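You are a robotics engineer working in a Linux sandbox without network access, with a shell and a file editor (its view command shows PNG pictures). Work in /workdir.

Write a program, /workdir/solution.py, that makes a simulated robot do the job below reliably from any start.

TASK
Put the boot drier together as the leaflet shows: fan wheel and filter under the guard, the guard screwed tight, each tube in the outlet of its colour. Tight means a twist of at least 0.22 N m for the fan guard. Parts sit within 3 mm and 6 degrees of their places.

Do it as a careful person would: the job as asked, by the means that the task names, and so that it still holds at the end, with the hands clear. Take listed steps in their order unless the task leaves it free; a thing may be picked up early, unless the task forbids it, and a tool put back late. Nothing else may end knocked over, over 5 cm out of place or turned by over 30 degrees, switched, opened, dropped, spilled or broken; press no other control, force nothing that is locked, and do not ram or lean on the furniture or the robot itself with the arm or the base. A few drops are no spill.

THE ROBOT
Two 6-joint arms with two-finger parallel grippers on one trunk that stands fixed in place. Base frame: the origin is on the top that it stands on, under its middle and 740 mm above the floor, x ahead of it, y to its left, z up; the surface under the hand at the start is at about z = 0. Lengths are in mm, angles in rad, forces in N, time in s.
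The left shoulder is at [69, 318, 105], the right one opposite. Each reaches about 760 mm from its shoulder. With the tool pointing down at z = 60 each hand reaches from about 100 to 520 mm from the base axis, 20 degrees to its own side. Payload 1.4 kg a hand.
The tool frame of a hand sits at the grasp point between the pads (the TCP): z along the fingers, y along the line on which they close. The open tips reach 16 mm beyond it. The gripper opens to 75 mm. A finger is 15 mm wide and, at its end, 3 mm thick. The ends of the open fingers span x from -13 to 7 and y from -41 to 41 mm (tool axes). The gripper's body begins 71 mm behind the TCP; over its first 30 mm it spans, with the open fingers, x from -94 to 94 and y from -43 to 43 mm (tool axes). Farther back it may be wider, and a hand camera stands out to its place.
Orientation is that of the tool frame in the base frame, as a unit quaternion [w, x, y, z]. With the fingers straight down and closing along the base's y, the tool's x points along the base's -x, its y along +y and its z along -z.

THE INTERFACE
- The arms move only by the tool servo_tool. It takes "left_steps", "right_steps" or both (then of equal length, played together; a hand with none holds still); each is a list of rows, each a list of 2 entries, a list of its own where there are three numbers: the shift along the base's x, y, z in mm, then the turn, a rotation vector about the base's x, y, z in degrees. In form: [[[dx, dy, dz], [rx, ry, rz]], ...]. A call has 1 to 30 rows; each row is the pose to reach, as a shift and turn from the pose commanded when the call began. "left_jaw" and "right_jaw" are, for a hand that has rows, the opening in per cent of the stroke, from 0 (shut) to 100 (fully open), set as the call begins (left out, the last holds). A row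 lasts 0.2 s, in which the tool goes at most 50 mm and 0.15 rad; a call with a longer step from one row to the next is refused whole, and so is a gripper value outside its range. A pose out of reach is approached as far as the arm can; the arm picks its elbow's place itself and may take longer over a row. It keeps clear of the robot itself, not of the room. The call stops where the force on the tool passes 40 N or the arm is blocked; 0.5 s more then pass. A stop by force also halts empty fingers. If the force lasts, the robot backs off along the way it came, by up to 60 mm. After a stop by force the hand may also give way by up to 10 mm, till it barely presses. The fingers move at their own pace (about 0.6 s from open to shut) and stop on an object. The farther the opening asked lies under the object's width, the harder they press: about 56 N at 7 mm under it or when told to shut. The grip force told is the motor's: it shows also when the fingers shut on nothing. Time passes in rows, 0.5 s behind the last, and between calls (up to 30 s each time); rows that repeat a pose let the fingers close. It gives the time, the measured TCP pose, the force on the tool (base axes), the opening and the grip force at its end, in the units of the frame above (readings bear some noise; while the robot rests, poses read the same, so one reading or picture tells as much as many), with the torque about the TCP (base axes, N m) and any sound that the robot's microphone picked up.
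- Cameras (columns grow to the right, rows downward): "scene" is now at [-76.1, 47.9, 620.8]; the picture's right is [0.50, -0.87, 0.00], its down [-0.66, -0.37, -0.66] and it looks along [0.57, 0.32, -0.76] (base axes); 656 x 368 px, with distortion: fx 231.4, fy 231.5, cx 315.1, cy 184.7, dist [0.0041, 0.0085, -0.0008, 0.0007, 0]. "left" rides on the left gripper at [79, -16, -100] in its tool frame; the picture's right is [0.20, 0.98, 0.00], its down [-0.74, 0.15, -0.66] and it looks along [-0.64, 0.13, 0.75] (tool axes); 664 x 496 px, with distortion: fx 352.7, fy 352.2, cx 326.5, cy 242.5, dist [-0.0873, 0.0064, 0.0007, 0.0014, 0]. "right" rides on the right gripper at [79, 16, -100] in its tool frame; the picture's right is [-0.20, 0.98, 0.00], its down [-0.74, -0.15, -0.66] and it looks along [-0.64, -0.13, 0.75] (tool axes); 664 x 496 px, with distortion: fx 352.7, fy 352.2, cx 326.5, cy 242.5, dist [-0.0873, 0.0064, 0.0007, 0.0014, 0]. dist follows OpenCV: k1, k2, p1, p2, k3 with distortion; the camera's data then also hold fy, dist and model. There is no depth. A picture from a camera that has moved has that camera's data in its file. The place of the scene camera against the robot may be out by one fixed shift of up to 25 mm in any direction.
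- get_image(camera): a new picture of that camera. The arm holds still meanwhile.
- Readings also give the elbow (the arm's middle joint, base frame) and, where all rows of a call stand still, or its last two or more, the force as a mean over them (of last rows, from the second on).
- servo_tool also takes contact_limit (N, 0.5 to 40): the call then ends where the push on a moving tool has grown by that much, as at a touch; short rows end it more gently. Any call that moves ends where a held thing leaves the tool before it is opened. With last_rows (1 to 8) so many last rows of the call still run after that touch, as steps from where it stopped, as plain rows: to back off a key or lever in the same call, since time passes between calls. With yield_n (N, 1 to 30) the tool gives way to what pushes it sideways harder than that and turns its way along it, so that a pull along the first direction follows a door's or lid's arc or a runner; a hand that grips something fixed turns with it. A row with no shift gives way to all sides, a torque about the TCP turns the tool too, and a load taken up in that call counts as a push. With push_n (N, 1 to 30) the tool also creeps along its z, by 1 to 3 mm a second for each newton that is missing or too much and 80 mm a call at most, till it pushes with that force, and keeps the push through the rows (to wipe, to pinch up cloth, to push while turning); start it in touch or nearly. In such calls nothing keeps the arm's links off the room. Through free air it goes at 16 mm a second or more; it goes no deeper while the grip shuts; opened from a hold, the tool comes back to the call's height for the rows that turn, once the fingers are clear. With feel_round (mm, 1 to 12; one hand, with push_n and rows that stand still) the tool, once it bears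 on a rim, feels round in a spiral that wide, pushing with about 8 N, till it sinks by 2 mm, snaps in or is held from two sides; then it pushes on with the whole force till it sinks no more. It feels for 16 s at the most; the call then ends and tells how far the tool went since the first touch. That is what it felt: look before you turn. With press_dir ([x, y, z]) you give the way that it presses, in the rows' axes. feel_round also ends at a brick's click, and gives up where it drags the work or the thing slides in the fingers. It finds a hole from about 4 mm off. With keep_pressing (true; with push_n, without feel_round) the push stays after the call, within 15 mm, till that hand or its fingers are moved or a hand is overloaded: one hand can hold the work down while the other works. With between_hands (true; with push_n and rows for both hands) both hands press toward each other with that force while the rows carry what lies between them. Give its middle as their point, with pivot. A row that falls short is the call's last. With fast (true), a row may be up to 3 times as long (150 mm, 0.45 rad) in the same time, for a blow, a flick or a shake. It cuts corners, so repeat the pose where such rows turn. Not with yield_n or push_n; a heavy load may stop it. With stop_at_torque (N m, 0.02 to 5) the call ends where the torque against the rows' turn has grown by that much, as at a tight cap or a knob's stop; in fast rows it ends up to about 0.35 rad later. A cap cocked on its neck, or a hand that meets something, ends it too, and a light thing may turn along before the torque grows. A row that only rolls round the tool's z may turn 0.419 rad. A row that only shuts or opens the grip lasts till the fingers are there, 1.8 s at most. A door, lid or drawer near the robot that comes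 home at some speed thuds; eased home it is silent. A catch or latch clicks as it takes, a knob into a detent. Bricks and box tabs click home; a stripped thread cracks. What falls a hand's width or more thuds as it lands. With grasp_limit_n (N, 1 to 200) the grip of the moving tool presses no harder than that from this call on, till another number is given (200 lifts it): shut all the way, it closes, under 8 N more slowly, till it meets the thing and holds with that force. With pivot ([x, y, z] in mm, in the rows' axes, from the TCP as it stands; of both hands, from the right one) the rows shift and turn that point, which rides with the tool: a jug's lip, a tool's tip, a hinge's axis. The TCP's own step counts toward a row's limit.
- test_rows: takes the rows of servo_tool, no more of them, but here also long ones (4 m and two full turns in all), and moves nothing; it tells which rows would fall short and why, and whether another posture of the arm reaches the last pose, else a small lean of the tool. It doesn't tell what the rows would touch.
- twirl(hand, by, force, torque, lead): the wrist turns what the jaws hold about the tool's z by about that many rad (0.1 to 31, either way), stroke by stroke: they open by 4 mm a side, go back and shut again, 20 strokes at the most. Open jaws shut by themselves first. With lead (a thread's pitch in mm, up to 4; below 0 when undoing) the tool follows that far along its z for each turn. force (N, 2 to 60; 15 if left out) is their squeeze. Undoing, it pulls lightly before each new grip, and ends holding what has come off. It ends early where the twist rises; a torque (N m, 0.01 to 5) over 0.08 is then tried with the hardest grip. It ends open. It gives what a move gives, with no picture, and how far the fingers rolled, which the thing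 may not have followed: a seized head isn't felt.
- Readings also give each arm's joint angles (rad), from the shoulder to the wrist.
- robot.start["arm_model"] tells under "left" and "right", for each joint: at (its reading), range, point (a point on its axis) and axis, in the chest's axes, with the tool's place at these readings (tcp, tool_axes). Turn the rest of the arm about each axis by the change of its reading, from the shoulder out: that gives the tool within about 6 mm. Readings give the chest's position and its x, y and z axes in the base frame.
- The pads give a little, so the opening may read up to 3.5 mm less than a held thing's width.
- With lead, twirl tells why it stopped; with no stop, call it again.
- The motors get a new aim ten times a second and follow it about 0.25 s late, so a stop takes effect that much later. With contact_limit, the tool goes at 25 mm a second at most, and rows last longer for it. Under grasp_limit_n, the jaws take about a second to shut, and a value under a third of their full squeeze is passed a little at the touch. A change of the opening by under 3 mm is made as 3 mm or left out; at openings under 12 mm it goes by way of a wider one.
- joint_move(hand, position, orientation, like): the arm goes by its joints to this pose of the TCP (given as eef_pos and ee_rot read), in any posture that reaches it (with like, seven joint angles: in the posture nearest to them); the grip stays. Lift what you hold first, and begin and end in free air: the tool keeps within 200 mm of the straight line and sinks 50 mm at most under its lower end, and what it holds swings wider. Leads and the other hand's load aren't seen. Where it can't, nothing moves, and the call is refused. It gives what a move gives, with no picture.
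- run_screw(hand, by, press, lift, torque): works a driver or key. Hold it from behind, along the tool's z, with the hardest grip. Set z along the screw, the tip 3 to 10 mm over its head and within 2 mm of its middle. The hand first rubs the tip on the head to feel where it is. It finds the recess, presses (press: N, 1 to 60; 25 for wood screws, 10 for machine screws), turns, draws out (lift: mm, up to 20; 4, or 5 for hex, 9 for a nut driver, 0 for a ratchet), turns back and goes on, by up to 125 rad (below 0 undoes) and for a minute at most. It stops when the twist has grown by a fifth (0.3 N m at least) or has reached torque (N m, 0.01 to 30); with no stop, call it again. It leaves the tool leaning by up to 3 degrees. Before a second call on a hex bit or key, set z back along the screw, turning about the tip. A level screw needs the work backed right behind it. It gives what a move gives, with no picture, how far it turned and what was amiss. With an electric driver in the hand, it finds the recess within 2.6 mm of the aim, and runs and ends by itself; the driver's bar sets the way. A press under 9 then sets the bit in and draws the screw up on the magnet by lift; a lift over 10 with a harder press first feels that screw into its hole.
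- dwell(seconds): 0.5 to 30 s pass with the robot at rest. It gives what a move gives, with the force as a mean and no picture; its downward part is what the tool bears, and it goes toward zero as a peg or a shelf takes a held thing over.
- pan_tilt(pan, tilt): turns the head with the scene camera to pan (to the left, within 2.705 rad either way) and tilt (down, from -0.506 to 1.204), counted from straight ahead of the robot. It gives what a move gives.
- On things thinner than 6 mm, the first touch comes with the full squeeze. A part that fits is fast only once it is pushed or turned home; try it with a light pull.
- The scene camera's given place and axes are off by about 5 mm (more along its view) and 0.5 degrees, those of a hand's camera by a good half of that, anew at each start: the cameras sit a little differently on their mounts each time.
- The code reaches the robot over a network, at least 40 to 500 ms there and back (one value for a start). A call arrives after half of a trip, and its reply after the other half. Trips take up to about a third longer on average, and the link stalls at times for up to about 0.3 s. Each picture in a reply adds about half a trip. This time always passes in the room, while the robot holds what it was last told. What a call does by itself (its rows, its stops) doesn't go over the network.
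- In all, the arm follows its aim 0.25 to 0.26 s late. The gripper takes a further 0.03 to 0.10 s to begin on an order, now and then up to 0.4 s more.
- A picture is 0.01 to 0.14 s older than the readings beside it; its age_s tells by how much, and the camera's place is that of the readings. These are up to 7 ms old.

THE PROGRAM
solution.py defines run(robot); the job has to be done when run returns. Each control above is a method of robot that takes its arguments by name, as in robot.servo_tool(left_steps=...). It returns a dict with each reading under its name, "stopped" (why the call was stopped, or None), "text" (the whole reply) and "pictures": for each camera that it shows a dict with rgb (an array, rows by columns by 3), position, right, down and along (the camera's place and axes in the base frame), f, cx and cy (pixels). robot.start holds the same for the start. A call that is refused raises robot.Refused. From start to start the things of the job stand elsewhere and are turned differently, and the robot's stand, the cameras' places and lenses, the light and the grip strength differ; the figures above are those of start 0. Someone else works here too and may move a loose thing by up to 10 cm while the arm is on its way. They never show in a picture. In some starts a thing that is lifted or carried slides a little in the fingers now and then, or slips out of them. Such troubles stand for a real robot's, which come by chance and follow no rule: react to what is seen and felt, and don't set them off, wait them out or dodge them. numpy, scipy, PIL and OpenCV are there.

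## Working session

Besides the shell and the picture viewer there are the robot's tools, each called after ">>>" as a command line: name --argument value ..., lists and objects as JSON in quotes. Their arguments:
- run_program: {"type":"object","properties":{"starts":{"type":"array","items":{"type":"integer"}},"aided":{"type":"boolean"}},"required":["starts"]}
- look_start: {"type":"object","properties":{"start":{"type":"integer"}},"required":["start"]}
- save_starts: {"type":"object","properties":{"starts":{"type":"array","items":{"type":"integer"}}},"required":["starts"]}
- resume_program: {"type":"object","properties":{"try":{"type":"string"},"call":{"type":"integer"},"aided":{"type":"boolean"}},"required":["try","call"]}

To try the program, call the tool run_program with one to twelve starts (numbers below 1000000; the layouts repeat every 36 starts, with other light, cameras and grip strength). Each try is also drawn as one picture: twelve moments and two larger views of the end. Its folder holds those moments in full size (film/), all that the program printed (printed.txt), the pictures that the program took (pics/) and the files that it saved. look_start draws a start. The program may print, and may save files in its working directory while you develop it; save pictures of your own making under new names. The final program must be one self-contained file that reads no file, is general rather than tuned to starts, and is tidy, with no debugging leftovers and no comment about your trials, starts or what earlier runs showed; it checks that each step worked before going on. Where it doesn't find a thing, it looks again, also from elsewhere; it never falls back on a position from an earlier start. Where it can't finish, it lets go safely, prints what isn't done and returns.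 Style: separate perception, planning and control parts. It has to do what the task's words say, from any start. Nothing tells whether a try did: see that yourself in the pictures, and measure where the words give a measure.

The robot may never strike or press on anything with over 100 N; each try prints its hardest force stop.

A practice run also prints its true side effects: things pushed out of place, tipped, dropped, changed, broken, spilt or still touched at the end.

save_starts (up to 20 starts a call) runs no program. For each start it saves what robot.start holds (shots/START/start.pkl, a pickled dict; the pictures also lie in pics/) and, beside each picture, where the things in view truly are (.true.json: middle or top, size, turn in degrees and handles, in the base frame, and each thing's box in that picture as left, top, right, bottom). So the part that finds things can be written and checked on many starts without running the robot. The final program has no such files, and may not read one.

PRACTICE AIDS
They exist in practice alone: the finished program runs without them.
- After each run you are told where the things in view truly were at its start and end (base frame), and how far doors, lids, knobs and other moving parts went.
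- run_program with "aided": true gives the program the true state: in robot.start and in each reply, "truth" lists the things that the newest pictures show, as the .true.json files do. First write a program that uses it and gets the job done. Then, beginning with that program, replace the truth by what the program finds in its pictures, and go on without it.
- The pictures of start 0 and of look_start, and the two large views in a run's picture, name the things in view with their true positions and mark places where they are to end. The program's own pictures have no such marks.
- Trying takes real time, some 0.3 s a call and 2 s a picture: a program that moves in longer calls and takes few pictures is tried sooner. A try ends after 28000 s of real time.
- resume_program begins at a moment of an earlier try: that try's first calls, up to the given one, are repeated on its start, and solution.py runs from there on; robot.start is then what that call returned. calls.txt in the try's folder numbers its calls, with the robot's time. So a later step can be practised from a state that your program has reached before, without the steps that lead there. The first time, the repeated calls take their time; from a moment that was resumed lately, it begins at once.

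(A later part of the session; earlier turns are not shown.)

```bash
cd /workdir && cat src/70_job.py
```

```text
# ======================================================================================
# Skills: moving about, looking for things and handling them
# ======================================================================================


class Scout:
    """Moves the working arm through free air and looks for things."""

    DRAWN_IN, LEANING_OUT = (-0.25, 1.3, 1.3, 0, 0), (0.25, 0.7, 1.4, 0, 0)
    BASE_VIEWS = ((0, 290, 0, 15), (-60, 260, 35, 15), (60, 260, -35, 15),
                  (0, 230, 0, 35), (90, 190, 25, 5), (-90, 190, -25, 5))

    def __init__(self, robot):
        self.robot, start = robot, robot.start
        arms = {}
        for name in HANDS:
            tool = pose(np.array(start["arm_model"][name]["tool_axes"]).T, start[name + "_eef_pos"])
            arms[name] = ArmModel(name, inverse(tool) @ View(start["pictures"][name]).told)
        hands = {name: Hand(robot, arms[name]) for name in HANDS}
        self.world = World(arms, {name: hands[name].q for name in HANDS})
        self.first_view = view = self.world.scene_view(start["pictures"]["scene"])
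        finds = Pattern(BASE).search(view, turned(pose()), np.zeros(2), 900)
        self.middle = finds[0][1][:3, 3] if finds else view.on_level(view.centre, 0)[0]
        name = min(HANDS, key=lambda name: length(self.middle - arm_foot(name)))
        self.hand, self.planner = hands[name], Planner(self.world, name)

    def picture(self, camera):
        self.hand.come_to_rest()
        return self.robot.get_image(camera=camera)["pictures"][camera]

    def view(self):
        return self.world.hand_view(self.picture(self.hand.name), self.hand.name, self.hand.width)

    def look(self):
        """Takes a picture with the hand camera; returns the things that show where they should."""
        world, load = self.world, self.world.load
        for wary in (True, False):
            view = self.view()
            if load:
                if self.hand.empty:
                    raise Mishap(f"the {load.thing.kind.name} has slipped out")
                load.measured = world.measure_load(view, self.hand.name)
            seen = world.observe(view, self.hand.name, wary)
            if seen is not None:
                return seen

    def reach(self, q, width=None):
        """Goes to a posture, if there is one and a free way to it."""
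        hand = self.hand
        route = None if q is None else self.planner.route(hand.q, q, max(width or 0, hand.width))
        if route:
            hand.follow(route, None if self.world.load else width)
        return bool(route)

    def go(self, tool, width=None):
        if not self.reach(self.planner.posture_near(tool), width):
            raise Mishap("the arm finds no free way")

    def glide(self, *tools, pace=15.0):
        """Goes straight through free air to the first of some tool poses that the arm gets near."""
        for tool in tools:
            q = self.planner.posture_near(tool)
            if q is not None:
                return self.hand.steer(forward(self.hand.name, q), pace)

    def face(self, point, distance, swing=0, tilt=5, clearance=20.0):
        """Turns the hand camera on a point if it can; swing and tilt are wishes in degrees."""
        q = self.planner.viewpoint(point, distance, swing * DEG, tilt * DEG, clearance)
        return self.reach(q, 75.0)

    def withdraw(self):
        self.reach(np.r_[bearing(self.hand.name, self.middle), self.DRAWN_IN], 75.0)

    def overview(self, earlier=()):
        """A scene view without the arm, from pictures with it swung high to either side."""
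        hand, views, inward = self.hand, list(earlier), MIRROR[self.hand.name]
        postures = (np.r_[bearing(hand.name, self.middle) - inward * 0.8, self.DRAWN_IN],
                    np.r_[inward * 1.1, self.LEANING_OUT])
        for q in sorted(postures, key=lambda q: abs(q[0] - hand.q[0])):
            if self.planner.clearance(q, 75.0, self.world.load) > 20:
                self.reach(q, 75.0)
            self.world.postures[hand.name] = hand.q
            views.insert(0, self.world.scene_view(self.picture("scene")))
        return merged(views)

    def get_bearings(self):
        """Finds the things, and the errors of the arm and its camera."""
        world, hand, views = self.world, self.hand, []
        self.glide(shifted(hand.tool, (340 - hand.tool[2, 3]) * UP), pace=25)
        world.survey(self.overview([self.first_view]))
        if world.unfound():
            world.survey(self.overview())
        if not world.things:
            raise Mishap("the blower base is nowhere to be seen")
        for along, distance, swing, tilt in self.BASE_VIEWS:
            if self.face(apply(world.base.frame, (along, -20, DECK)), distance, swing, tilt):
                picture = self.picture(hand.name)
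                views.append(View(picture))
                if len(views) in (1, 3):
                    hand.arm.mount = find_camera_mount(views, hand.arm.told_mount, hand.width)
                world.observe(world.hand_view(picture, hand.name, hand.width), hand.name)
                if world.unfound():
                    world.survey(world.scene_view(self.picture("scene")))
        note("  bearings", _errors(self))  # DEV
        if world.base not in world.seen_closely:
            self.relocate(world.base)
            raise Mishap("the hand camera does not find the blower base")

    def inspect(self, part, right=lambda part: True):
        """Looks at a part from one side after another; False if no look at it shows it right."""
        seen = missed = False
        for swing in (0, 45, -45):
            if self.face(part.middle, 185, swing, clearance=12):
                if part in self.look():
                    if right(part):
                        return True
                    seen = True
                missed |= part in self.world.missed
        if missed and not seen:
            self.world.seen_closely.discard(part)
        if not (seen or missed): note("  UNCHECKED")  # DEV
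        return not (seen or missed)

    def relocate(self, carrier):
        """Looks whether the base or a rack has been moved."""
        self.world.resurvey(self.overview(), carrier)
        for distance in (290, 230):
            if self.face(carrier.middle, distance, tilt=15):
                self.look()

    def find(self, part):
        """Looks for a part: where it should be, then where its carrier is, then all round."""
        world = self.world
        if part in world.things and self.face(part.middle, 220, tilt=15) and part in self.look():
            return
        if part.carrier:
            world.jolt(part, 6.0)
            if self.inspect(part):
                return
            self.relocate(part.root)
            if self.inspect(part):
                return
        world.forget(part)
        for spot in self._search_spots(part):
            if self.face(spot, 270):
                for frame in world.sightings(self.view(), part)[:1]:
                    if self.face(Thing(part.kind, frame).middle, 190):
                        if world.seek(self.view(), part) and self.inspect(part):
                            note("  found", part.foot, part.axis)  # DEV
                            return
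                        world.forget(part)
        raise Mishap(f"the {part.kind.name} is nowhere to be seen")

    def _search_spots(self, part):
        yield part.middle * (1, 1, 0)
        for frame in self.world.sightings(self.overview(), part)[:3]:
            yield Thing(part.kind, frame).middle
        yield from self.world.base.foot + 190 * compass(np.arange(6) * np.pi / 3)


class Fitter(Scout):
    """Takes parts up, puts them into their seats and turns them."""

    TIGHT = 0.55  # N m, with room for the friction in the reading

    def fetch(self, parts, seat):
        """Takes up the one of some parts that is easiest to bring to the seat."""
        world = self.world
        for part in parts:
            if part not in world.things or part not in world.seen_closely:
                self.find(part)
        grasps = [grasp for grasp in (self.planner.grasp(part, seat) for part in parts) if grasp]
        if not grasps:
            world.seen_closely.difference_update(parts)
            raise Mishap(f"the hand cannot get at the {seat.kind.name}")
        grasp = min(grasps, key=lambda grasp: grasp.cost)
        note("==", seat.kind.name, "cost", grasp.cost, "tilt", 180 - lean(grasp.in_part) / DEG, "h", grasp.in_part[2, 3])  # DEV
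        self.pick(grasp)

    def grip(self, grasp):
        """Shuts the fingers on a part; returns how they hold it."""
        part, hand, world = grasp.part, self.hand, self.world
        self.go(backed_off(grasp.tool, 40), opening_for(grasp.width))
        world.jolt(part, 1.5)
        if part not in self.look():
            world.seen_closely.discard(part)
            raise Mishap(f"the {part.kind.name} is not where it was")
        self.glide(backed_off(grasp.tool, 28))
        hand.slide(grasp.tool, contact_limit=20)
        self.look()
        hand.settle(grasp.tool, (1.0, 1.2, 1.3))
        hand.shut(40)
        if abs(hand.width - grasp.width + 1.5) > 4:
            world.seen_closely.discard(part)
            raise Mishap(f"the fingers missed the {part.kind.name}")
        return Load(part, squared_up(inverse(hand.tool) @ part.frame), grasp.width)

    def pick(self, grasp):
        self.world.load, lift = self.grip(grasp), free_lift(grasp.part)
        self.world.take_out(grasp.part)
        self.hand.slide(shifted(self.hand.tool, UP * lift), pace=6)
        self.look()

    def let_go(self, part):
        """Opens the fingers and draws them back from a part."""
        hand = self.hand
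        hand.open(hand.width + (6 if part.kind is WHEEL else 15))
        up = shifted(hand.tool, 20 * UP)
        self.glide(up if part.kind is WHEEL else backed_off(hand.tool, 30), up, pace=8)

    def put_down(self, frames):
        """Sets the load down on the table, at the first of some frames that the arm can."""
        world, part = self.world, self.world.load.thing
        for frame in frames:
            tool = self.planner.set_down(world.load, frame)
            if tool is not None and self.reach(self.planner.posture(shifted(tool, 20 * UP))):
                self.hand.slide(tool, pace=3)
                world.load, part.frame = None, frame
                world.enter_loose(part)
                world.seen_closely.discard(part)
                self.let_go(part)
                return
        raise Mishap(f"there is no room to put the {part.kind.name} down")

    def depth(self, seat):
        """How far the load's foot is above its home."""
        return seat.offset(apply(self.hand.tool, self.world.load.foot))[2]

    def line_up(self, seat):
        """Brings the load over its seat; returns how it is to go in."""
        hand, world, load = self.hand, self.world, self.world.load
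        entry = self.planner.entry(seat, load)
        if entry is None:
            load.measured = False
            raise Mishap(f"the hand cannot bring the {seat.kind.name} to its place")
        self.go(entry.above(entry.HOVER))
        drier = set(world.family(world.base))
        for _ in range(3):
            before = entry.above(4)
            if not drier & set(self.look()) and drier & world.missed:
                self.relocate(world.base)
                raise Mishap("the blower base is not where it was")
            hand.settle(entry.above(4), (2, 1, 2) if entry.cant else (0.7, 0.7, 1.5), load.foot)
            if length(difference(entry.above(4), before)[:3]) < 2.5:
                break
        note("  entry", entry.cant / DEG, entry.way @ hand.tool[:3, :3], self.depth(seat))  # DEV
        return entry

    def insert(self, seat):
        """Puts the load into its seat and presses it home."""
        hand, entered = self.hand, seat.mouth - seat.home - 2.2
        entry = self.line_up(seat)
        foot = self.world.load.foot
        hand.bear(entry.sweep(), foot)
        note("  sw", self.depth(seat))  # DEV
        if self.depth(seat) > entered:
            hand.stir(5)
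            note("  STIRRED", self.depth(seat), _true(self, seat))  # DEV
        if self.depth(seat) > max(entered, 5.0):
            seat.misses += 1
            raise Mishap(f"the {seat.kind.name} stays on the rim")
        for force in (7, 12):
            hand.bear(entry.press(seat.home + self.depth(seat), force), foot)
            note("  pr", self.depth(seat), _true(self, seat))  # DEV
            if self.depth(seat) < 2.5:
                return
            hand.stir(3)

    def leave(self, seat):
        """Leaves the load in its seat, and checks that it sits there."""
        world, part = self.world, self.world.load.thing
        world.load, seat.part = None, part
        part.frame, part.carrier = seat.frame(seat.home), seat.host
        world.jolt(seat.host, 1.5)
        world.enter_on(part, [0.8, 0.8, 2.0, 2 * DEG, 2 * DEG, 0])
        self.let_go(part)
        if not self.inspect(part, seat.holds):
            note("  misplaced", seat.offset(part.foot), lean(part.frame) / DEG, _true(self, seat))  # DEV
            seat.misses += 1
            raise Mishap(f"the {seat.kind.name} does not sit in its place")
        note("  placed", seat.offset(part.foot), lean(part.frame) / DEG, _true(self, seat))  # DEV

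    def screw(self, seat, most, sense=1):
        """Turns the guard in, or with sense -1 out, by up to most, with new grips between.

        Returns whether it has ended because the twist stayed up.
        """
        hand, guard = self.hand, seat.part
        grasp = self.planner.grasp(guard, seat)
        if grasp is None:
            raise Mishap("the hand cannot get at the fan guard")
        foot = self.grip(grasp).foot
        axis = pose(at=guard.foot)
        hold = pose(turn_between(guard.axis, UP)) @ inverse(axis) @ grasp.tool
        last, first = self.planner.turning_range(axis, hold)[::sense]
        lowest = seat.frame(GUARD_TIGHT)[2, 3] - axis[2, 3]
        angle, wound, twists = 0.0, 0.0, [0.0, 0.0]

        def rows(angles, force):
            sunk = shifted(axis, UP * max(-sense * wound * THREAD_LEAD, lowest))
            return [(sunk @ pose(rot_z(a)) @ hold, -force * UP) for a in angles]

        note("  range", last, first)  # DEV
        while min(twists[-2:]) < self.TIGHT and wound < most:
            step = 0.025 if twists[-1] > 0.35 else 0.14 if seat.wound > 10 else 0.42
            if sense * (angle - last) < step:
                hand.relax()
                hand.open(75.0)
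                hand.bear(rows(np.linspace(angle, first, 30), 0), foot)
                hand.shut(40)
                angle = first
            angles = np.linspace(angle, angle - sense * step, int(step / 0.11) + 2)
            hand.bear(rows(angles[1:], 2.5), foot)
            angle, wound, seat.wound = angles[-1], wound + step, seat.wound + sense * step
            guard.frame = seat.frame(max(GUARD_LOOSE - max(seat.wound, 0) * THREAD_LEAD, GUARD_TIGHT))
            twists.append(hand.twist)
        note("  wound", wound, twists[-4:], max(twists[:-8] or [0]))  # DEV
        hand.relax()
        self.world.jolt(guard, 8.0)
        self.world.enter_on(guard, [0.3, 0.3, 2.5, 2 * DEG, 2 * DEG, 0])
        self.let_go(guard)
        return min(twists[-2:]) >= self.TIGHT

    def recover(self):
        """Gets the hand free after a mishap."""
        hand, world = self.hand, self.world
        world.jolt(world.base, 3.0)
        hand.relax()
        if world.load and hand.empty:
            world.load.thing.frame = pose(at=hand.tool[:3, 3] * (1, 1, 0))
            world.load = None
        if not world.load:
            hand.open(hand.width + 10)
        if self.planner.clearance(hand.q, hand.width, world.load) < 10:
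            self.glide(shifted(hand.tool, 25 * UP), pace=6)


# ======================================================================================
# The job
# ======================================================================================


class Assembly:
    """Takes the leaflet's steps in their order, and checks each before the next."""

    TRIES = 7
    PARTS = (WHEEL, FILTER, GUARD, POT, POT, GLOVE_TUBE, GLOVE_TUBE, BOOT_TUBE, BOOT_TUBE,
             GLOVE_NOZZLE, GLOVE_NOZZLE, BOOT_NOZZLE, BOOT_NOZZLE)

    def __init__(self, robot):
        self.fitter = Fitter(robot)
        self.world = self.fitter.world
        self.parts, self.spots, self.filled, self.tight = [], [], [], False

    def persist(self, step, *arguments):
        """Tries a step till it works, freeing the hand after each mishap."""
        for attempt in range(1, self.TRIES + 1):
            try:
                if attempt > 1 and self.world.things:
                    self.fitter.recover()
                return step(*arguments)
            except Mishap:
                if attempt == self.TRIES:
                    raise

    def take_stock(self):
        """Lists the parts, and the spots of table that will come free."""
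        world = self.world
        self.parts = [thing for thing in world.things if thing.kind.grips]
        self.spots = [part.foot * (1, 1, 0) for part in self.parts if not part.carrier]
        self.spots += [(a + b) / 2 for a, b in itertools.combinations(self.spots, 2)]
        for kind in set(self.PARTS):
            missing = self.PARTS.count(kind) - len(world.all_of(kind))
            self.parts += [Thing(kind, world.base.frame) for _ in range(missing)]

    def put_aside(self):
        self.fitter.put_down(self.fitter.planner.resting_places(self.world.load.thing, self.spots))

    def put_in(self, seat):
        fitter, world = self.fitter, self.world
        if world.load and not world.load.measured:
            self.put_aside()
        if not world.load:
            used = [other.part for other in self.filled]
            spare = [part for part in self.parts if part.kind is seat.kind and part not in used]
            fitter.fetch([seat.part] if seat.part else spare, seat)
        fitter.insert(seat)
        fitter.leave(seat)

    def tighten(self, seat):
        """Screws the guard tight; if it binds early, undoes it and seats it anew."""
        fitter, guard = self.fitter, seat.part

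        def down(_):
            return seat.holds(guard) and (seat.wound > 9 or seat.offset(guard.foot)[2] < -3.5)

        if guard not in self.world.seen_closely and not fitter.inspect(guard):
            fitter.relocate(self.world.base)
        if not fitter.screw(seat, 25):
            raise Mishap("the fan guard does not get tight")
        self.tight = fitter.inspect(guard, down)
        note("  tightened", self.tight, seat.offset(guard.foot), lean(guard.frame) / DEG, _true(self, seat))  # DEV
        if not self.tight:
            fitter.screw(seat, seat.wound + 1, -1)
            seat.wound = 0.0
            self.persist(self.put_in, seat)
            raise Mishap("the fan guard was askew on its thread")

    def fill(self, seat):
        self.persist(self.put_in, seat)
        self.filled.append(seat)
        return seat

    def check(self):
        """Looks once more at the parts that carry nothing, and puts back any that has come out."""
        for seat in list(self.filled):
            if seat.kind in (POT, GLOVE_NOZZLE, BOOT_NOZZLE):
                if not self.persist(self.fitter.inspect, seat.part, seat.holds):
                    note("  recheck", seat.kind.name, seat.offset(seat.part.foot), _true(self, seat))  # DEV
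                    self.filled.remove(seat)
                    self.fill(seat)

    def assemble(self):
        self.persist(self.fitter.get_bearings)
        self.take_stock()
        base, rim = self.world.base, WELL_TOP
        self.fill(Seat(WHEEL, base, WELL_AT, rim, SHAFT_TOP, DECK, 0))
        self.fill(Seat(FILTER, base, WELL_AT, rim, rim, rim - 4, 3 * DEG))
        thread = self.fill(Seat(GUARD, base, WELL_AT, rim + 8, rim + 8, GUARD_LOOSE, -3 * DEG))
        self.persist(self.tighten, thread)
        for at in SOCKETS_AT:
            self.fill(Seat(POT, base, at, SOCKET_TOP, SOCKET_TOP, DECK, 8 * DEG))
        tubes = [self.fill(Seat(kind, base, at, OUTLET_TOP, OUTLET_TOP, DECK, 8 * DEG)).part
                 for kind, places in ((GLOVE_TUBE, GLOVE_OUTLETS_AT), (BOOT_TUBE, BOOT_OUTLETS_AT))
                 for at in places]
        for tube in tubes:
            kind, top = GLOVE_NOZZLE if tube.kind is GLOVE_TUBE else BOOT_NOZZLE, tube.kind.height
            self.fill(Seat(kind, tube, (0, 0), top, top, top - 16, 8 * DEG, top / 30))
        self.check()

    def clear_hand(self):
        if self.world.load:
            self.put_aside()
        self.fitter.withdraw()

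    def undone(self):
        left = list(self.PARTS)
        for seat in self.filled:
            left.remove(seat.kind)
        return [kind.name for kind in left] + ([] if self.tight else ["tightening the guard"])

    def run(self):
        try:
            self.assemble()
        except Mishap as mishap:
            print(f"Stopped because {mishap}. Not done: {', '.join(self.undone()) or 'last check'}.")
            if self.world.things:
                with contextlib.suppress(Mishap):
                    self.fitter.recover()
        try:
            self.persist(self.clear_hand)
        except Mishap as mishap:
            print(f"The hand could not be cleared because {mishap}.")


def run(robot):
    Assembly(robot).run()
```

```bash
cd /workdir && cat src/50_plan.py src/60_control.py
```

```text
# ======================================================================================
# Planning
# ======================================================================================


class Seat:
    """Where a part belongs on its host.

    free, mouth and home are heights of the part's foot: clear of the host, where it can get
    stuck on a rim, and once it is in. cant is the lean with which it finds the mouth best
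    (below 0 for a part that goes over the rim), and play how far the host gives way sideways.
    """

    def __init__(self, kind, host, at, free, mouth, home, cant, play=0.0):
        self.kind, self.host, self.at = kind, host, at
        self.part, self.misses, self.wound = None, 0, 0.0
        self.free, self.mouth, self.home, self.cant, self.play = free, mouth, home, cant, play

    def frame(self, height):
        return self.host.frame @ pose(at=(*self.at, height))

    def offset(self, point):
        """Where a point is from the foot's home."""
        return local(self.frame(self.home), point)

    def holds(self, part):
        """Whether the part is in the seat; a guard may still be up on its thread."""
        offset, slack = self.offset(part.foot), 4.5 if part.kind is GUARD else 2.5
        return length(offset[:2]) < 2.5 and offset[2] < slack and lean(part.frame) < 4.5 * DEG


class Grasp:
    """How a part is taken; in_part is the tool's pose in the part's frame."""

    def __init__(self, part, in_part, width, cost):
        self.part, self.in_part, self.width, self.cost = part, in_part, width, cost

    @property
    def tool(self):
        return self.part.frame @ self.in_part


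class Entry:
    """How a load goes into its seat.

    It lands canted and short of the middle, with its low edge in the mouth, and is drawn along
    way, so that the rim centres it. Then it is set upright.
    """

    HOVER = 9.0

    def __init__(self, seat, load, rotation, way, cant):
        self.seat, self.load, self.rotation, self.way, self.cant = seat, load, rotation, way, cant
        self.lead = -4.5 if cant else 0.0

    def tool(self, along, height, canted):
        frame = self.seat.frame(height)
        axis = unit(frame[:3, 2] + np.tan(self.cant * canted) * self.way)
        return self.load.tool_for(frame[:3, 3] + along * self.way, axis, self.rotation)

    def above(self, gap):
        return self.tool(self.lead, self.seat.free + gap, 1)

    def sweep(self):
        """The rows from above the seat into its mouth, as (tool pose, force)."""
        free, mouth, play, side = self.seat.free, self.seat.mouth, self.seat.play, bool(self.cant)
        return self._rows((self.lead, free + 4, 1, 0, 0), [
            (3 + int(free - mouth) // 3, (self.lead, mouth, 1, 0, 2.0)), (7, (play, mouth, 1, side, 2.0)),
            (4, (play, mouth, 1, 3 * side, 2.0)), (5, (play, mouth - 2, 0, 2 * side, 2.5)),
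            (3, (0, mouth - 3, 0, 0, 3))])

    def press(self, height, force):
        """The rows that press the load home from a height and ease off again."""
        home = self.seat.home
        return self._rows((0, height, 0, 0, 3), [
            (1 + int(abs(height - home)) // 3, (0, home, 0, 0, 3)), (3, (0, home, 0, 0, force)),
            (2, (0, home, 0, 0, force)), (3, (0, home, 0, 0, 1))])

    def _rows(self, start, legs):
        """A state holds along, height, canted, and the force along the way and downward."""
        states = [start]
        for count, state in legs:
            states += list(np.linspace(states[-1], state, count + 1)[1:])
        return [(self.tool(*state[:3]), state[3] * self.way - state[4] * UP) for state in states[1:]]


def opening_for(width):
    return min(width + 18.0, 75.0)


def backed_off(tool, by):
    return shifted(tool, by * unit(UP - 2 * tool[:3, 2]))


def free_lift(part):
    """How far a part has to rise to come free."""
    return 24.0 if part.carrier else 15.0


class Planner:
    """Postures, routes and grasps for one arm that keep clear of all that is known."""

    JOINT_MARGIN, LEAST_ELBOW = 0.05, 0.45
    BULK_MARGIN, ROUTE_CLEARANCE = 3.0, 14.0

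    def __init__(self, world, hand):
        self.world, self.hand, self.arm = world, hand, world.arms[hand]

    def allowed(self, q):
        return q is not None and q[2] > self.LEAST_ELBOW and self._room(q).min() > self.JOINT_MARGIN

    @staticmethod
    def _room(q):
        return np.minimum(q - JOINT_LOW, JOINT_HIGH - q)

    def posture(self, tool):
        """The joint readings for a true tool pose, or None if the arm cannot take it."""
        q = self.arm.joints(tool)
        return q if self.allowed(q) else None

    def posture_near(self, tool):
        """Like posture, but with the hand leant about its TCP as far as the arm needs that."""
        across = compass(bearing(self.hand, tool[:3, 3]) - np.pi / 2)
        for degrees in sorted(range(-21, 70, 3), key=abs):
            q = self.posture(nudged(tool, np.r_[0, 0, 0, degrees * DEG * across]))
            if q is not None:
                return q
        return None

    def strain(self, q):
        """How awkward a posture is."""
        if not self.allowed(q):
            return np.inf
        return (0.3 * abs(q[5]) + 0.3 * abs(q[4]) + 3 * np.maximum(0.25 - self._room(q), 0).sum()
                + 2 * max(0.75 - q[2], 0) + 3 * max(-0.4 - q[1], 0))

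    def clearance(self, q, width, load=None, ignoring=()):
        """The least distance of the arm and its load from the room, up to 30 mm."""
        tool = self.arm.tool(q)
        pieces = hand_pieces(tool, width, self.arm.mount) + link_pieces(self.hand, q)[1:]
        clouds = [apply(frame, solid.cloud) for solid, frame in pieces]
        margins = [0.0 if solid in FINGERTIPS else self.BULK_MARGIN for solid, _ in pieces]
        if load:
            clouds.append(apply(tool @ load.in_tool, load.thing.kind.skin[::3]))
            margins.append(0.0)
        points, margins = np.vstack(clouds), np.repeat(margins, [len(cloud) for cloud in clouds])
        least = min(30.0, (points[:, 2] - margins).min(), 4 * self._own_clearance(q, width))
        solids, frames, doubts = zip(*self._obstacles(ignoring))
        middles = np.array([apply(frame, solid.middle) for solid, frame in zip(solids, frames)])
        gaps = cdist(middles, points) - np.array([[s.extent + d] for s, d in zip(solids, doubts)])
        for k in np.flatnonzero(gaps.min(1) < least + self.BULK_MARGIN):
            near = gaps[k] < 30 + self.BULK_MARGIN
            distances = solids[k].distance(local(frames[k], points[near]))
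            least = min(least, (distances - margins[near]).min() - doubts[k])
        return least

    def _own_clearance(self, q, width):
        """How far the hand is from where the robot would halt it in front of the arm's own foot."""
        pieces = hand_pieces(forward(self.hand, q), width, self.arm.told_mount)
        clouds = [apply(frame, solid.cloud) for solid, frame in pieces]
        margins = np.repeat([2.0 if solid is CAMERA_BODY else 12.0 for solid, _ in pieces],
                            [len(cloud) for cloud in clouds])
        return min((solid.distance(local(frame, np.vstack(clouds))) - margins).min()
                   for solid, frame in link_pieces(self.hand, q)[:2] + [(PLATES[self.hand], pose())])

    def _obstacles(self, ignoring):
        world, other = self.world, HANDS[1 - HANDS.index(self.hand)]
        for thing in [*world.things, *world.lost]:
            if thing not in ignoring:
                yield from ((solid, frame, world.doubt(thing)) for solid, frame in thing.pieces())
        yield from ((solid, frame, 20.0) for solid, frame in world.arm_pieces(other))
        yield from ((solid, pose(), 5.0) for solid in MOUNTINGS)

    def route(self, start, goal, width):
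        """Postures that lead from start to goal, rising as far as needed; None if there are none."""
        ends = [(forward(self.hand, q), self.clearance(q, width, self.world.load)) for q in (start, goal)]
        top = max(tool[2, 3] for tool, _ in ends)
        routes = [[start, goal]] + [
            [start, self._raised(start, top + rise, inward), self._raised(goal, top + rise, inward), goal]
            for inward in (0, 70, 150) for rise in (0, 25, 50, 80, 120, 170, 230)]
        for wanted in (self.ROUTE_CLEARANCE, 5.0):
            for route in routes:
                if all(self._passable(a, b, width, ends, wanted) for a, b in zip(route, route[1:])):
                    return route
        return None

    def _raised(self, q, height, inward):
        tool = forward(self.hand, q)
        for pull in range(inward, inward + 200, 10):
            raised = solve_joints(self.hand, shifted(tool, UP * (height - tool[2, 3]) - pull * compass(q[0])))
            if raised is not None and raised[2] > self.LEAST_ELBOW:
                raised[1] = max(raised[1], min(q[1], -0.4))
                return raised.clip(JOINT_LOW + self.JOINT_MARGIN, JOINT_HIGH - self.JOINT_MARGIN)
        return q

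    def _passable(self, a, b, width, ends, wanted):
        """Whether a leg keeps the wanted clearance, or near the route's ends what those have."""
        for share in spread(travel(self.hand, a, b), 12.0):
            q = a + share * (b - a)
            tool = forward(self.hand, q)
            needed = min(wanted, *(have - 1.5 + 0.12 * length(tool[:3, 3] - end[:3, 3]) for end, have in ends))
            if self.clearance(q, width, self.world.load) < needed:
                return False
        return True

    def viewpoint(self, point, distance, swing, tilt, clearance):
        """A posture near the wished one from which the hand camera sees a point."""
        eye = self.arm.mount[:3, 3]
        options = itertools.product((0, 30, 60, 100, 150), range(-100, 101, 20),
                                    range(-20, 51, 10), (0, 28), (0, -45, 45))
        for farther, more_swing, more_tilt, lower, aside in sorted(
                options, key=lambda option: np.abs(option) @ (0.5, 1, 1, 1.5, 1.2)):
            sight = unit(np.array([14.0 + lower, aside, 18]) - eye)
            rot = tool_rotation(bearing(self.hand, point) + swing + more_swing * DEG,
                                tilt + more_tilt * DEG)
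            q = self.posture(pose(rot, point - rot @ (eye + sight * (distance + farther))))
            if (q is not None and q[1] > -0.45
                    and self.clearance(q, 75.0, self.world.load) >= clearance):
                return q
        return None

    def grasp(self, part, seat):
        """The easiest way to take the part to the seat, or None."""
        kind, best = part.kind, None
        holds = [(0.3 * rank + abs(tilt - 20) / 60, width,
                  pose(tool_rotation(0, tilt * DEG), UP * height) @ pose(at=-depth * UP))
                 for rank, (height, width, depth) in enumerate(kind.grips)
                 for tilt in range(kind.tilts[0], kind.tilts[1] + 1, 5)]
        for cost, width, hold in sorted(holds, key=lambda entry: entry[0]):
            limit = (best.cost if best else 50) - cost
            pick_cost, pick = self.easiest_spin(part.frame, hold, free_lift(part), opening_for(width),
                                                limit, [part])
            if pick is not None:
                place_cost, place = self.easiest_spin(seat.frame(seat.home), hold, seat.free + 12 - seat.home,
                                                      width + 5, limit - pick_cost, [part])
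                if place is not None:
                    best = Grasp(part, inverse(part.frame) @ pick, width, cost + pick_cost + place_cost)
        return best

    def entry(self, seat, load):
        """The easiest way to put the load into the seat, or None."""
        _, tool = self.easiest_spin(seat.frame(seat.home), inverse(load.in_tool),
                                    seat.free + 4 - seat.home, load.width + 5, 50, least=-3.0)
        if tool is None:
            return None
        ahead = unit(np.cross(tool[:3, 1], UP))
        best, limit = None, np.inf
        ways = zip(np.roll((0, 180, 90, 270), -seat.misses), (0, 0.15, 0.5, 0.5))
        for share, (turn, cost) in itertools.product((1, 0.5, 0), ways):
            entry = Entry(seat, load, tool[:3, :3], rot_z(turn * DEG) @ ahead, seat.cant * share)
            postures = [self.arm.joints(tool) for tool in (entry.above(entry.HOVER),
                                                           entry.tool(seat.play + 3, seat.mouth - 3, 1))]
            cost += 1.5 * (1 - share) + max(map(self.strain, postures))
            if cost < limit:
                cost += 0.4 * max(6 - self.clearance(postures[1], load.width), 0)
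                if cost < limit:
                    best, limit = entry, cost
        return best

    def resting_places(self, part, spots):
        """The frames in which the part can lie free on the table at some spots, upright first."""
        others = [piece for thing in self.world.things if thing is not part
                  for piece in thing.pieces()]
        free = [spot for spot in spots if all(solid.distance(local(frame, spot + 5 * UP))
                                              > part.kind.extent + 12 for solid, frame in others)]
        for rest, spot in itertools.product(sorted(part.kind.rests, key=lean), free):
            for frame in turned(rest, range(0, 360, 30 if lying(rest) else 360)):
                yield shifted(frame, (spot - Thing(part.kind, frame).middle) * (1, 1, 0))

    def set_down(self, load, frame):
        """The tool pose that sets the load down at a frame, or None."""
        return self.easiest_spin(frame, inverse(load.in_tool), 20, load.width + 10, 50, least=-3.0)[1]

    def turning_range(self, frame, hold):
        """How far a hold can be spun about a frame's z axis, back and ahead, with open fingers."""
        for least in (3.0, -1.0):
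            ends = []
            for step in (-8 * DEG, 8 * DEG):
                angle = 0.0
                while abs(angle) < 2.2:
                    q = self.posture(frame @ pose(rot_z(angle + step)) @ hold)
                    if q is None or self._room(q)[5] < 0.12 or self.clearance(q, 75.0) < least:
                        break
                    angle += step
                ends.append(angle)
            if ends[1] - ends[0] > 0.5:
                return ends
        return [-0.25, 0.25]

    def easiest_spin(self, frame, hold, rise, width, limit, ignoring=(), least=-0.5):
        """Of the tool poses that hold a round part at frame and can rise: the cheapest and its cost."""
        options = []
        for spin in range(0, 360, 10):
            tool = frame @ pose(rot_z(spin * DEG)) @ hold
            rough = solve_joints(self.hand, shifted(tool, -25 * compass(bearing(self.hand, tool[:3, 3]))))
            if rough is not None and self._room(rough).min() > -0.1 and 0.3 * abs(rough[5]) < limit + 0.05:
                low, high = (self.arm.joints(shifted(tool, UP * up)) for up in (0, rise))
                options.append((max(self.strain(low), self.strain(high)), tool, low))
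        best = None
        for cost, tool, q in sorted(options, key=lambda option: option[0]):
            if cost >= limit:
                break
            clearance = self.clearance(q, width, ignoring=ignoring)
            cost += 0.15 * max(8 - clearance, 0)
            if clearance > least and cost < limit:
                limit, best = cost, tool
        return limit, best


def travel(hand, a, b):
    """About how far the hand's farthest-swinging point goes between two postures."""
    tools = [forward(hand, a + share * (b - a)) for share in np.linspace(0, 1, 4)]
    steps = [difference(*pair) for pair in zip(tools, tools[1:])]
    return sum(max(length(step[:3]), 250 * length(step[3:])) for step in steps)


# ======================================================================================
# Control
# ======================================================================================


class Mishap(Exception):
    """A step did not go as planned."""


def read_tool(reply, hand):
    w, x, y, z = reply[hand + "_ee_rot"]
    return pose(Rotation.from_quat([x, y, z, w]).as_matrix(), reply[hand + "_eef_pos"])


class Hand:
    """Moves one arm. read is the pose that it reports, aim the one that it was last sent to."""

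    ROW_TRAVEL, MOST_ROWS = 32.0, 30
    STIFFNESS = np.array([80e3, 80e3, 80e3, 20e3, 15e3, 10e3])  # N mm / rad

    def __init__(self, robot, arm):
        self.robot, self.arm, self.name = robot, arm, arm.hand
        self._take(robot.start)
        self.aim = self.read

    def _take(self, reply):
        self.reply, self.read = reply, read_tool(reply, self.name)
        self.q = solve_joints(self.name, self.read)
        self.width = reply[self.name + "_width"]
        self.twist = reply[self.name + "_torque"][2]

    @property
    def tool(self):
        """Where the tool truly is."""
        return self.arm.tool(self.q)

    @property
    def empty(self):
        """Whether the fingers have shut on nothing."""
        return self.width < 5

    def aim_for(self, tool, force=(0, 0, 0), point=(0, 0, 0)):
        """The aim at which the soft joints hold a true tool pose and press at a point of the tool."""
        q = self.arm.joints(tool)
        if q is None:
            raise Mishap("a pose is out of reach")
        frames = np.array(link_frames(self.name, q)[:6])
        levers = np.cross(frames[range(6), :3, JOINT_AXES], apply(tool, point) - frames[:, :3, 3])
        return forward(self.name, (q + levers @ force / self.STIFFNESS).clip(JOINT_LOW + 0.01, JOINT_HIGH - 0.01))

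    def servo(self, aims, width=None, **options):
        """Sends the arm through some poses, one a row."""
        steps = [difference(aim, self.aim) for aim in aims]
        options[self.name + "_steps"] = [[step[:3].tolist(), (step[3:] / DEG).tolist()] for step in steps]
        if width is not None:
            options[self.name + "_jaw"] = float(np.clip(width / 0.75, 0, 100))
        try:
            self._take(self.robot.servo_tool(**options))
        except self.robot.Refused as refusal:
            raise Mishap(f"a move was refused: {refusal}") from None
        stopped = self.reply["stopped"]
        self.aim = self.read if stopped or "out of reach" in self.reply["text"] else aims[-1]
        if stopped:
            raise Mishap(stopped)

    def follow(self, route, width=None):
        """Goes through some postures in free air, easing in and out of each."""
        postures = []
        for a, b in zip(route, route[1:]):
            count = int(travel(self.name, a, b) / self.ROW_TRAVEL) + 3
            pace = np.minimum(np.minimum(np.arange(count), np.arange(count)[::-1]) * 0.4 + 0.3, 1)
            postures += [a + share * (b - a) for share in pace.cumsum() / pace.sum()]
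        for chunk in np.array_split(postures, (len(postures) - 1) // self.MOST_ROWS + 1):
            self.servo([forward(self.name, q) for q in chunk], width)
        self.aim = nudged(self.aim, 0.3 * difference(self.read, self.aim))

    def steer(self, aim, pace, width=None, **options):
        """Moves the aim along a straight line, by pace mm a row."""
        step = difference(aim, self.aim)
        count = min(int(max(length(step[:3]), 250 * length(step[3:])) / pace) + 1, self.MOST_ROWS)
        self.servo([nudged(self.aim, step * (k + 1) / count) for k in range(count)], width, **options)

    def slide(self, tool, pace=15.0, width=None, **options):
        """Goes straight to a true tool pose."""
        self.steer(self.aim_for(tool), pace, width, **options)

    def settle(self, tool, within, point=(0, 0, 0)):
        """Goes to a true tool pose, till a point of the tool is within limits along its axes."""
        if length(apply(tool, point) - apply(self.tool, point)) > 3:
            self.slide(tool)
        gain, before = np.full(3, 0.7), np.zeros(3)
        for patience in (1, 1, 1.2, 1.6, 2):
            miss = apply(tool, point) - apply(self.tool, point)
            if (abs(miss @ tool[:3, :3]) < patience * np.array(within)).all():
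                break
            gain, before = np.where(miss * before < 0, 0.7 * gain, gain), miss
            self.servo([shifted(self.aim, gain * miss)] * 3)

    def bear(self, rows, point):
        """Goes through true tool poses, pressing at a point of the tool with the force of each."""
        self.servo([self.aim_for(tool, force, point) for tool, force in rows])

    def stir(self, radius):
        """Spirals out to a radius and back, level."""
        radii = np.r_[np.linspace(1.2, radius, 24), np.linspace(radius, 0, 7)[1:]]
        self.servo([shifted(self.aim, r * compass(k * np.pi / 3.5)) for k, r in enumerate(radii)])

    def come_to_rest(self):
        self._take(self.robot.dwell(seconds=0.7))

    def relax(self):
        """Stops pressing on whatever the hand touches."""
        self.steer(self.read, 6)

    def open(self, width):
        self.servo([self.aim], width)

    def shut(self, force):
        self.servo([self.aim], 0.0, grasp_limit_n=force)
```

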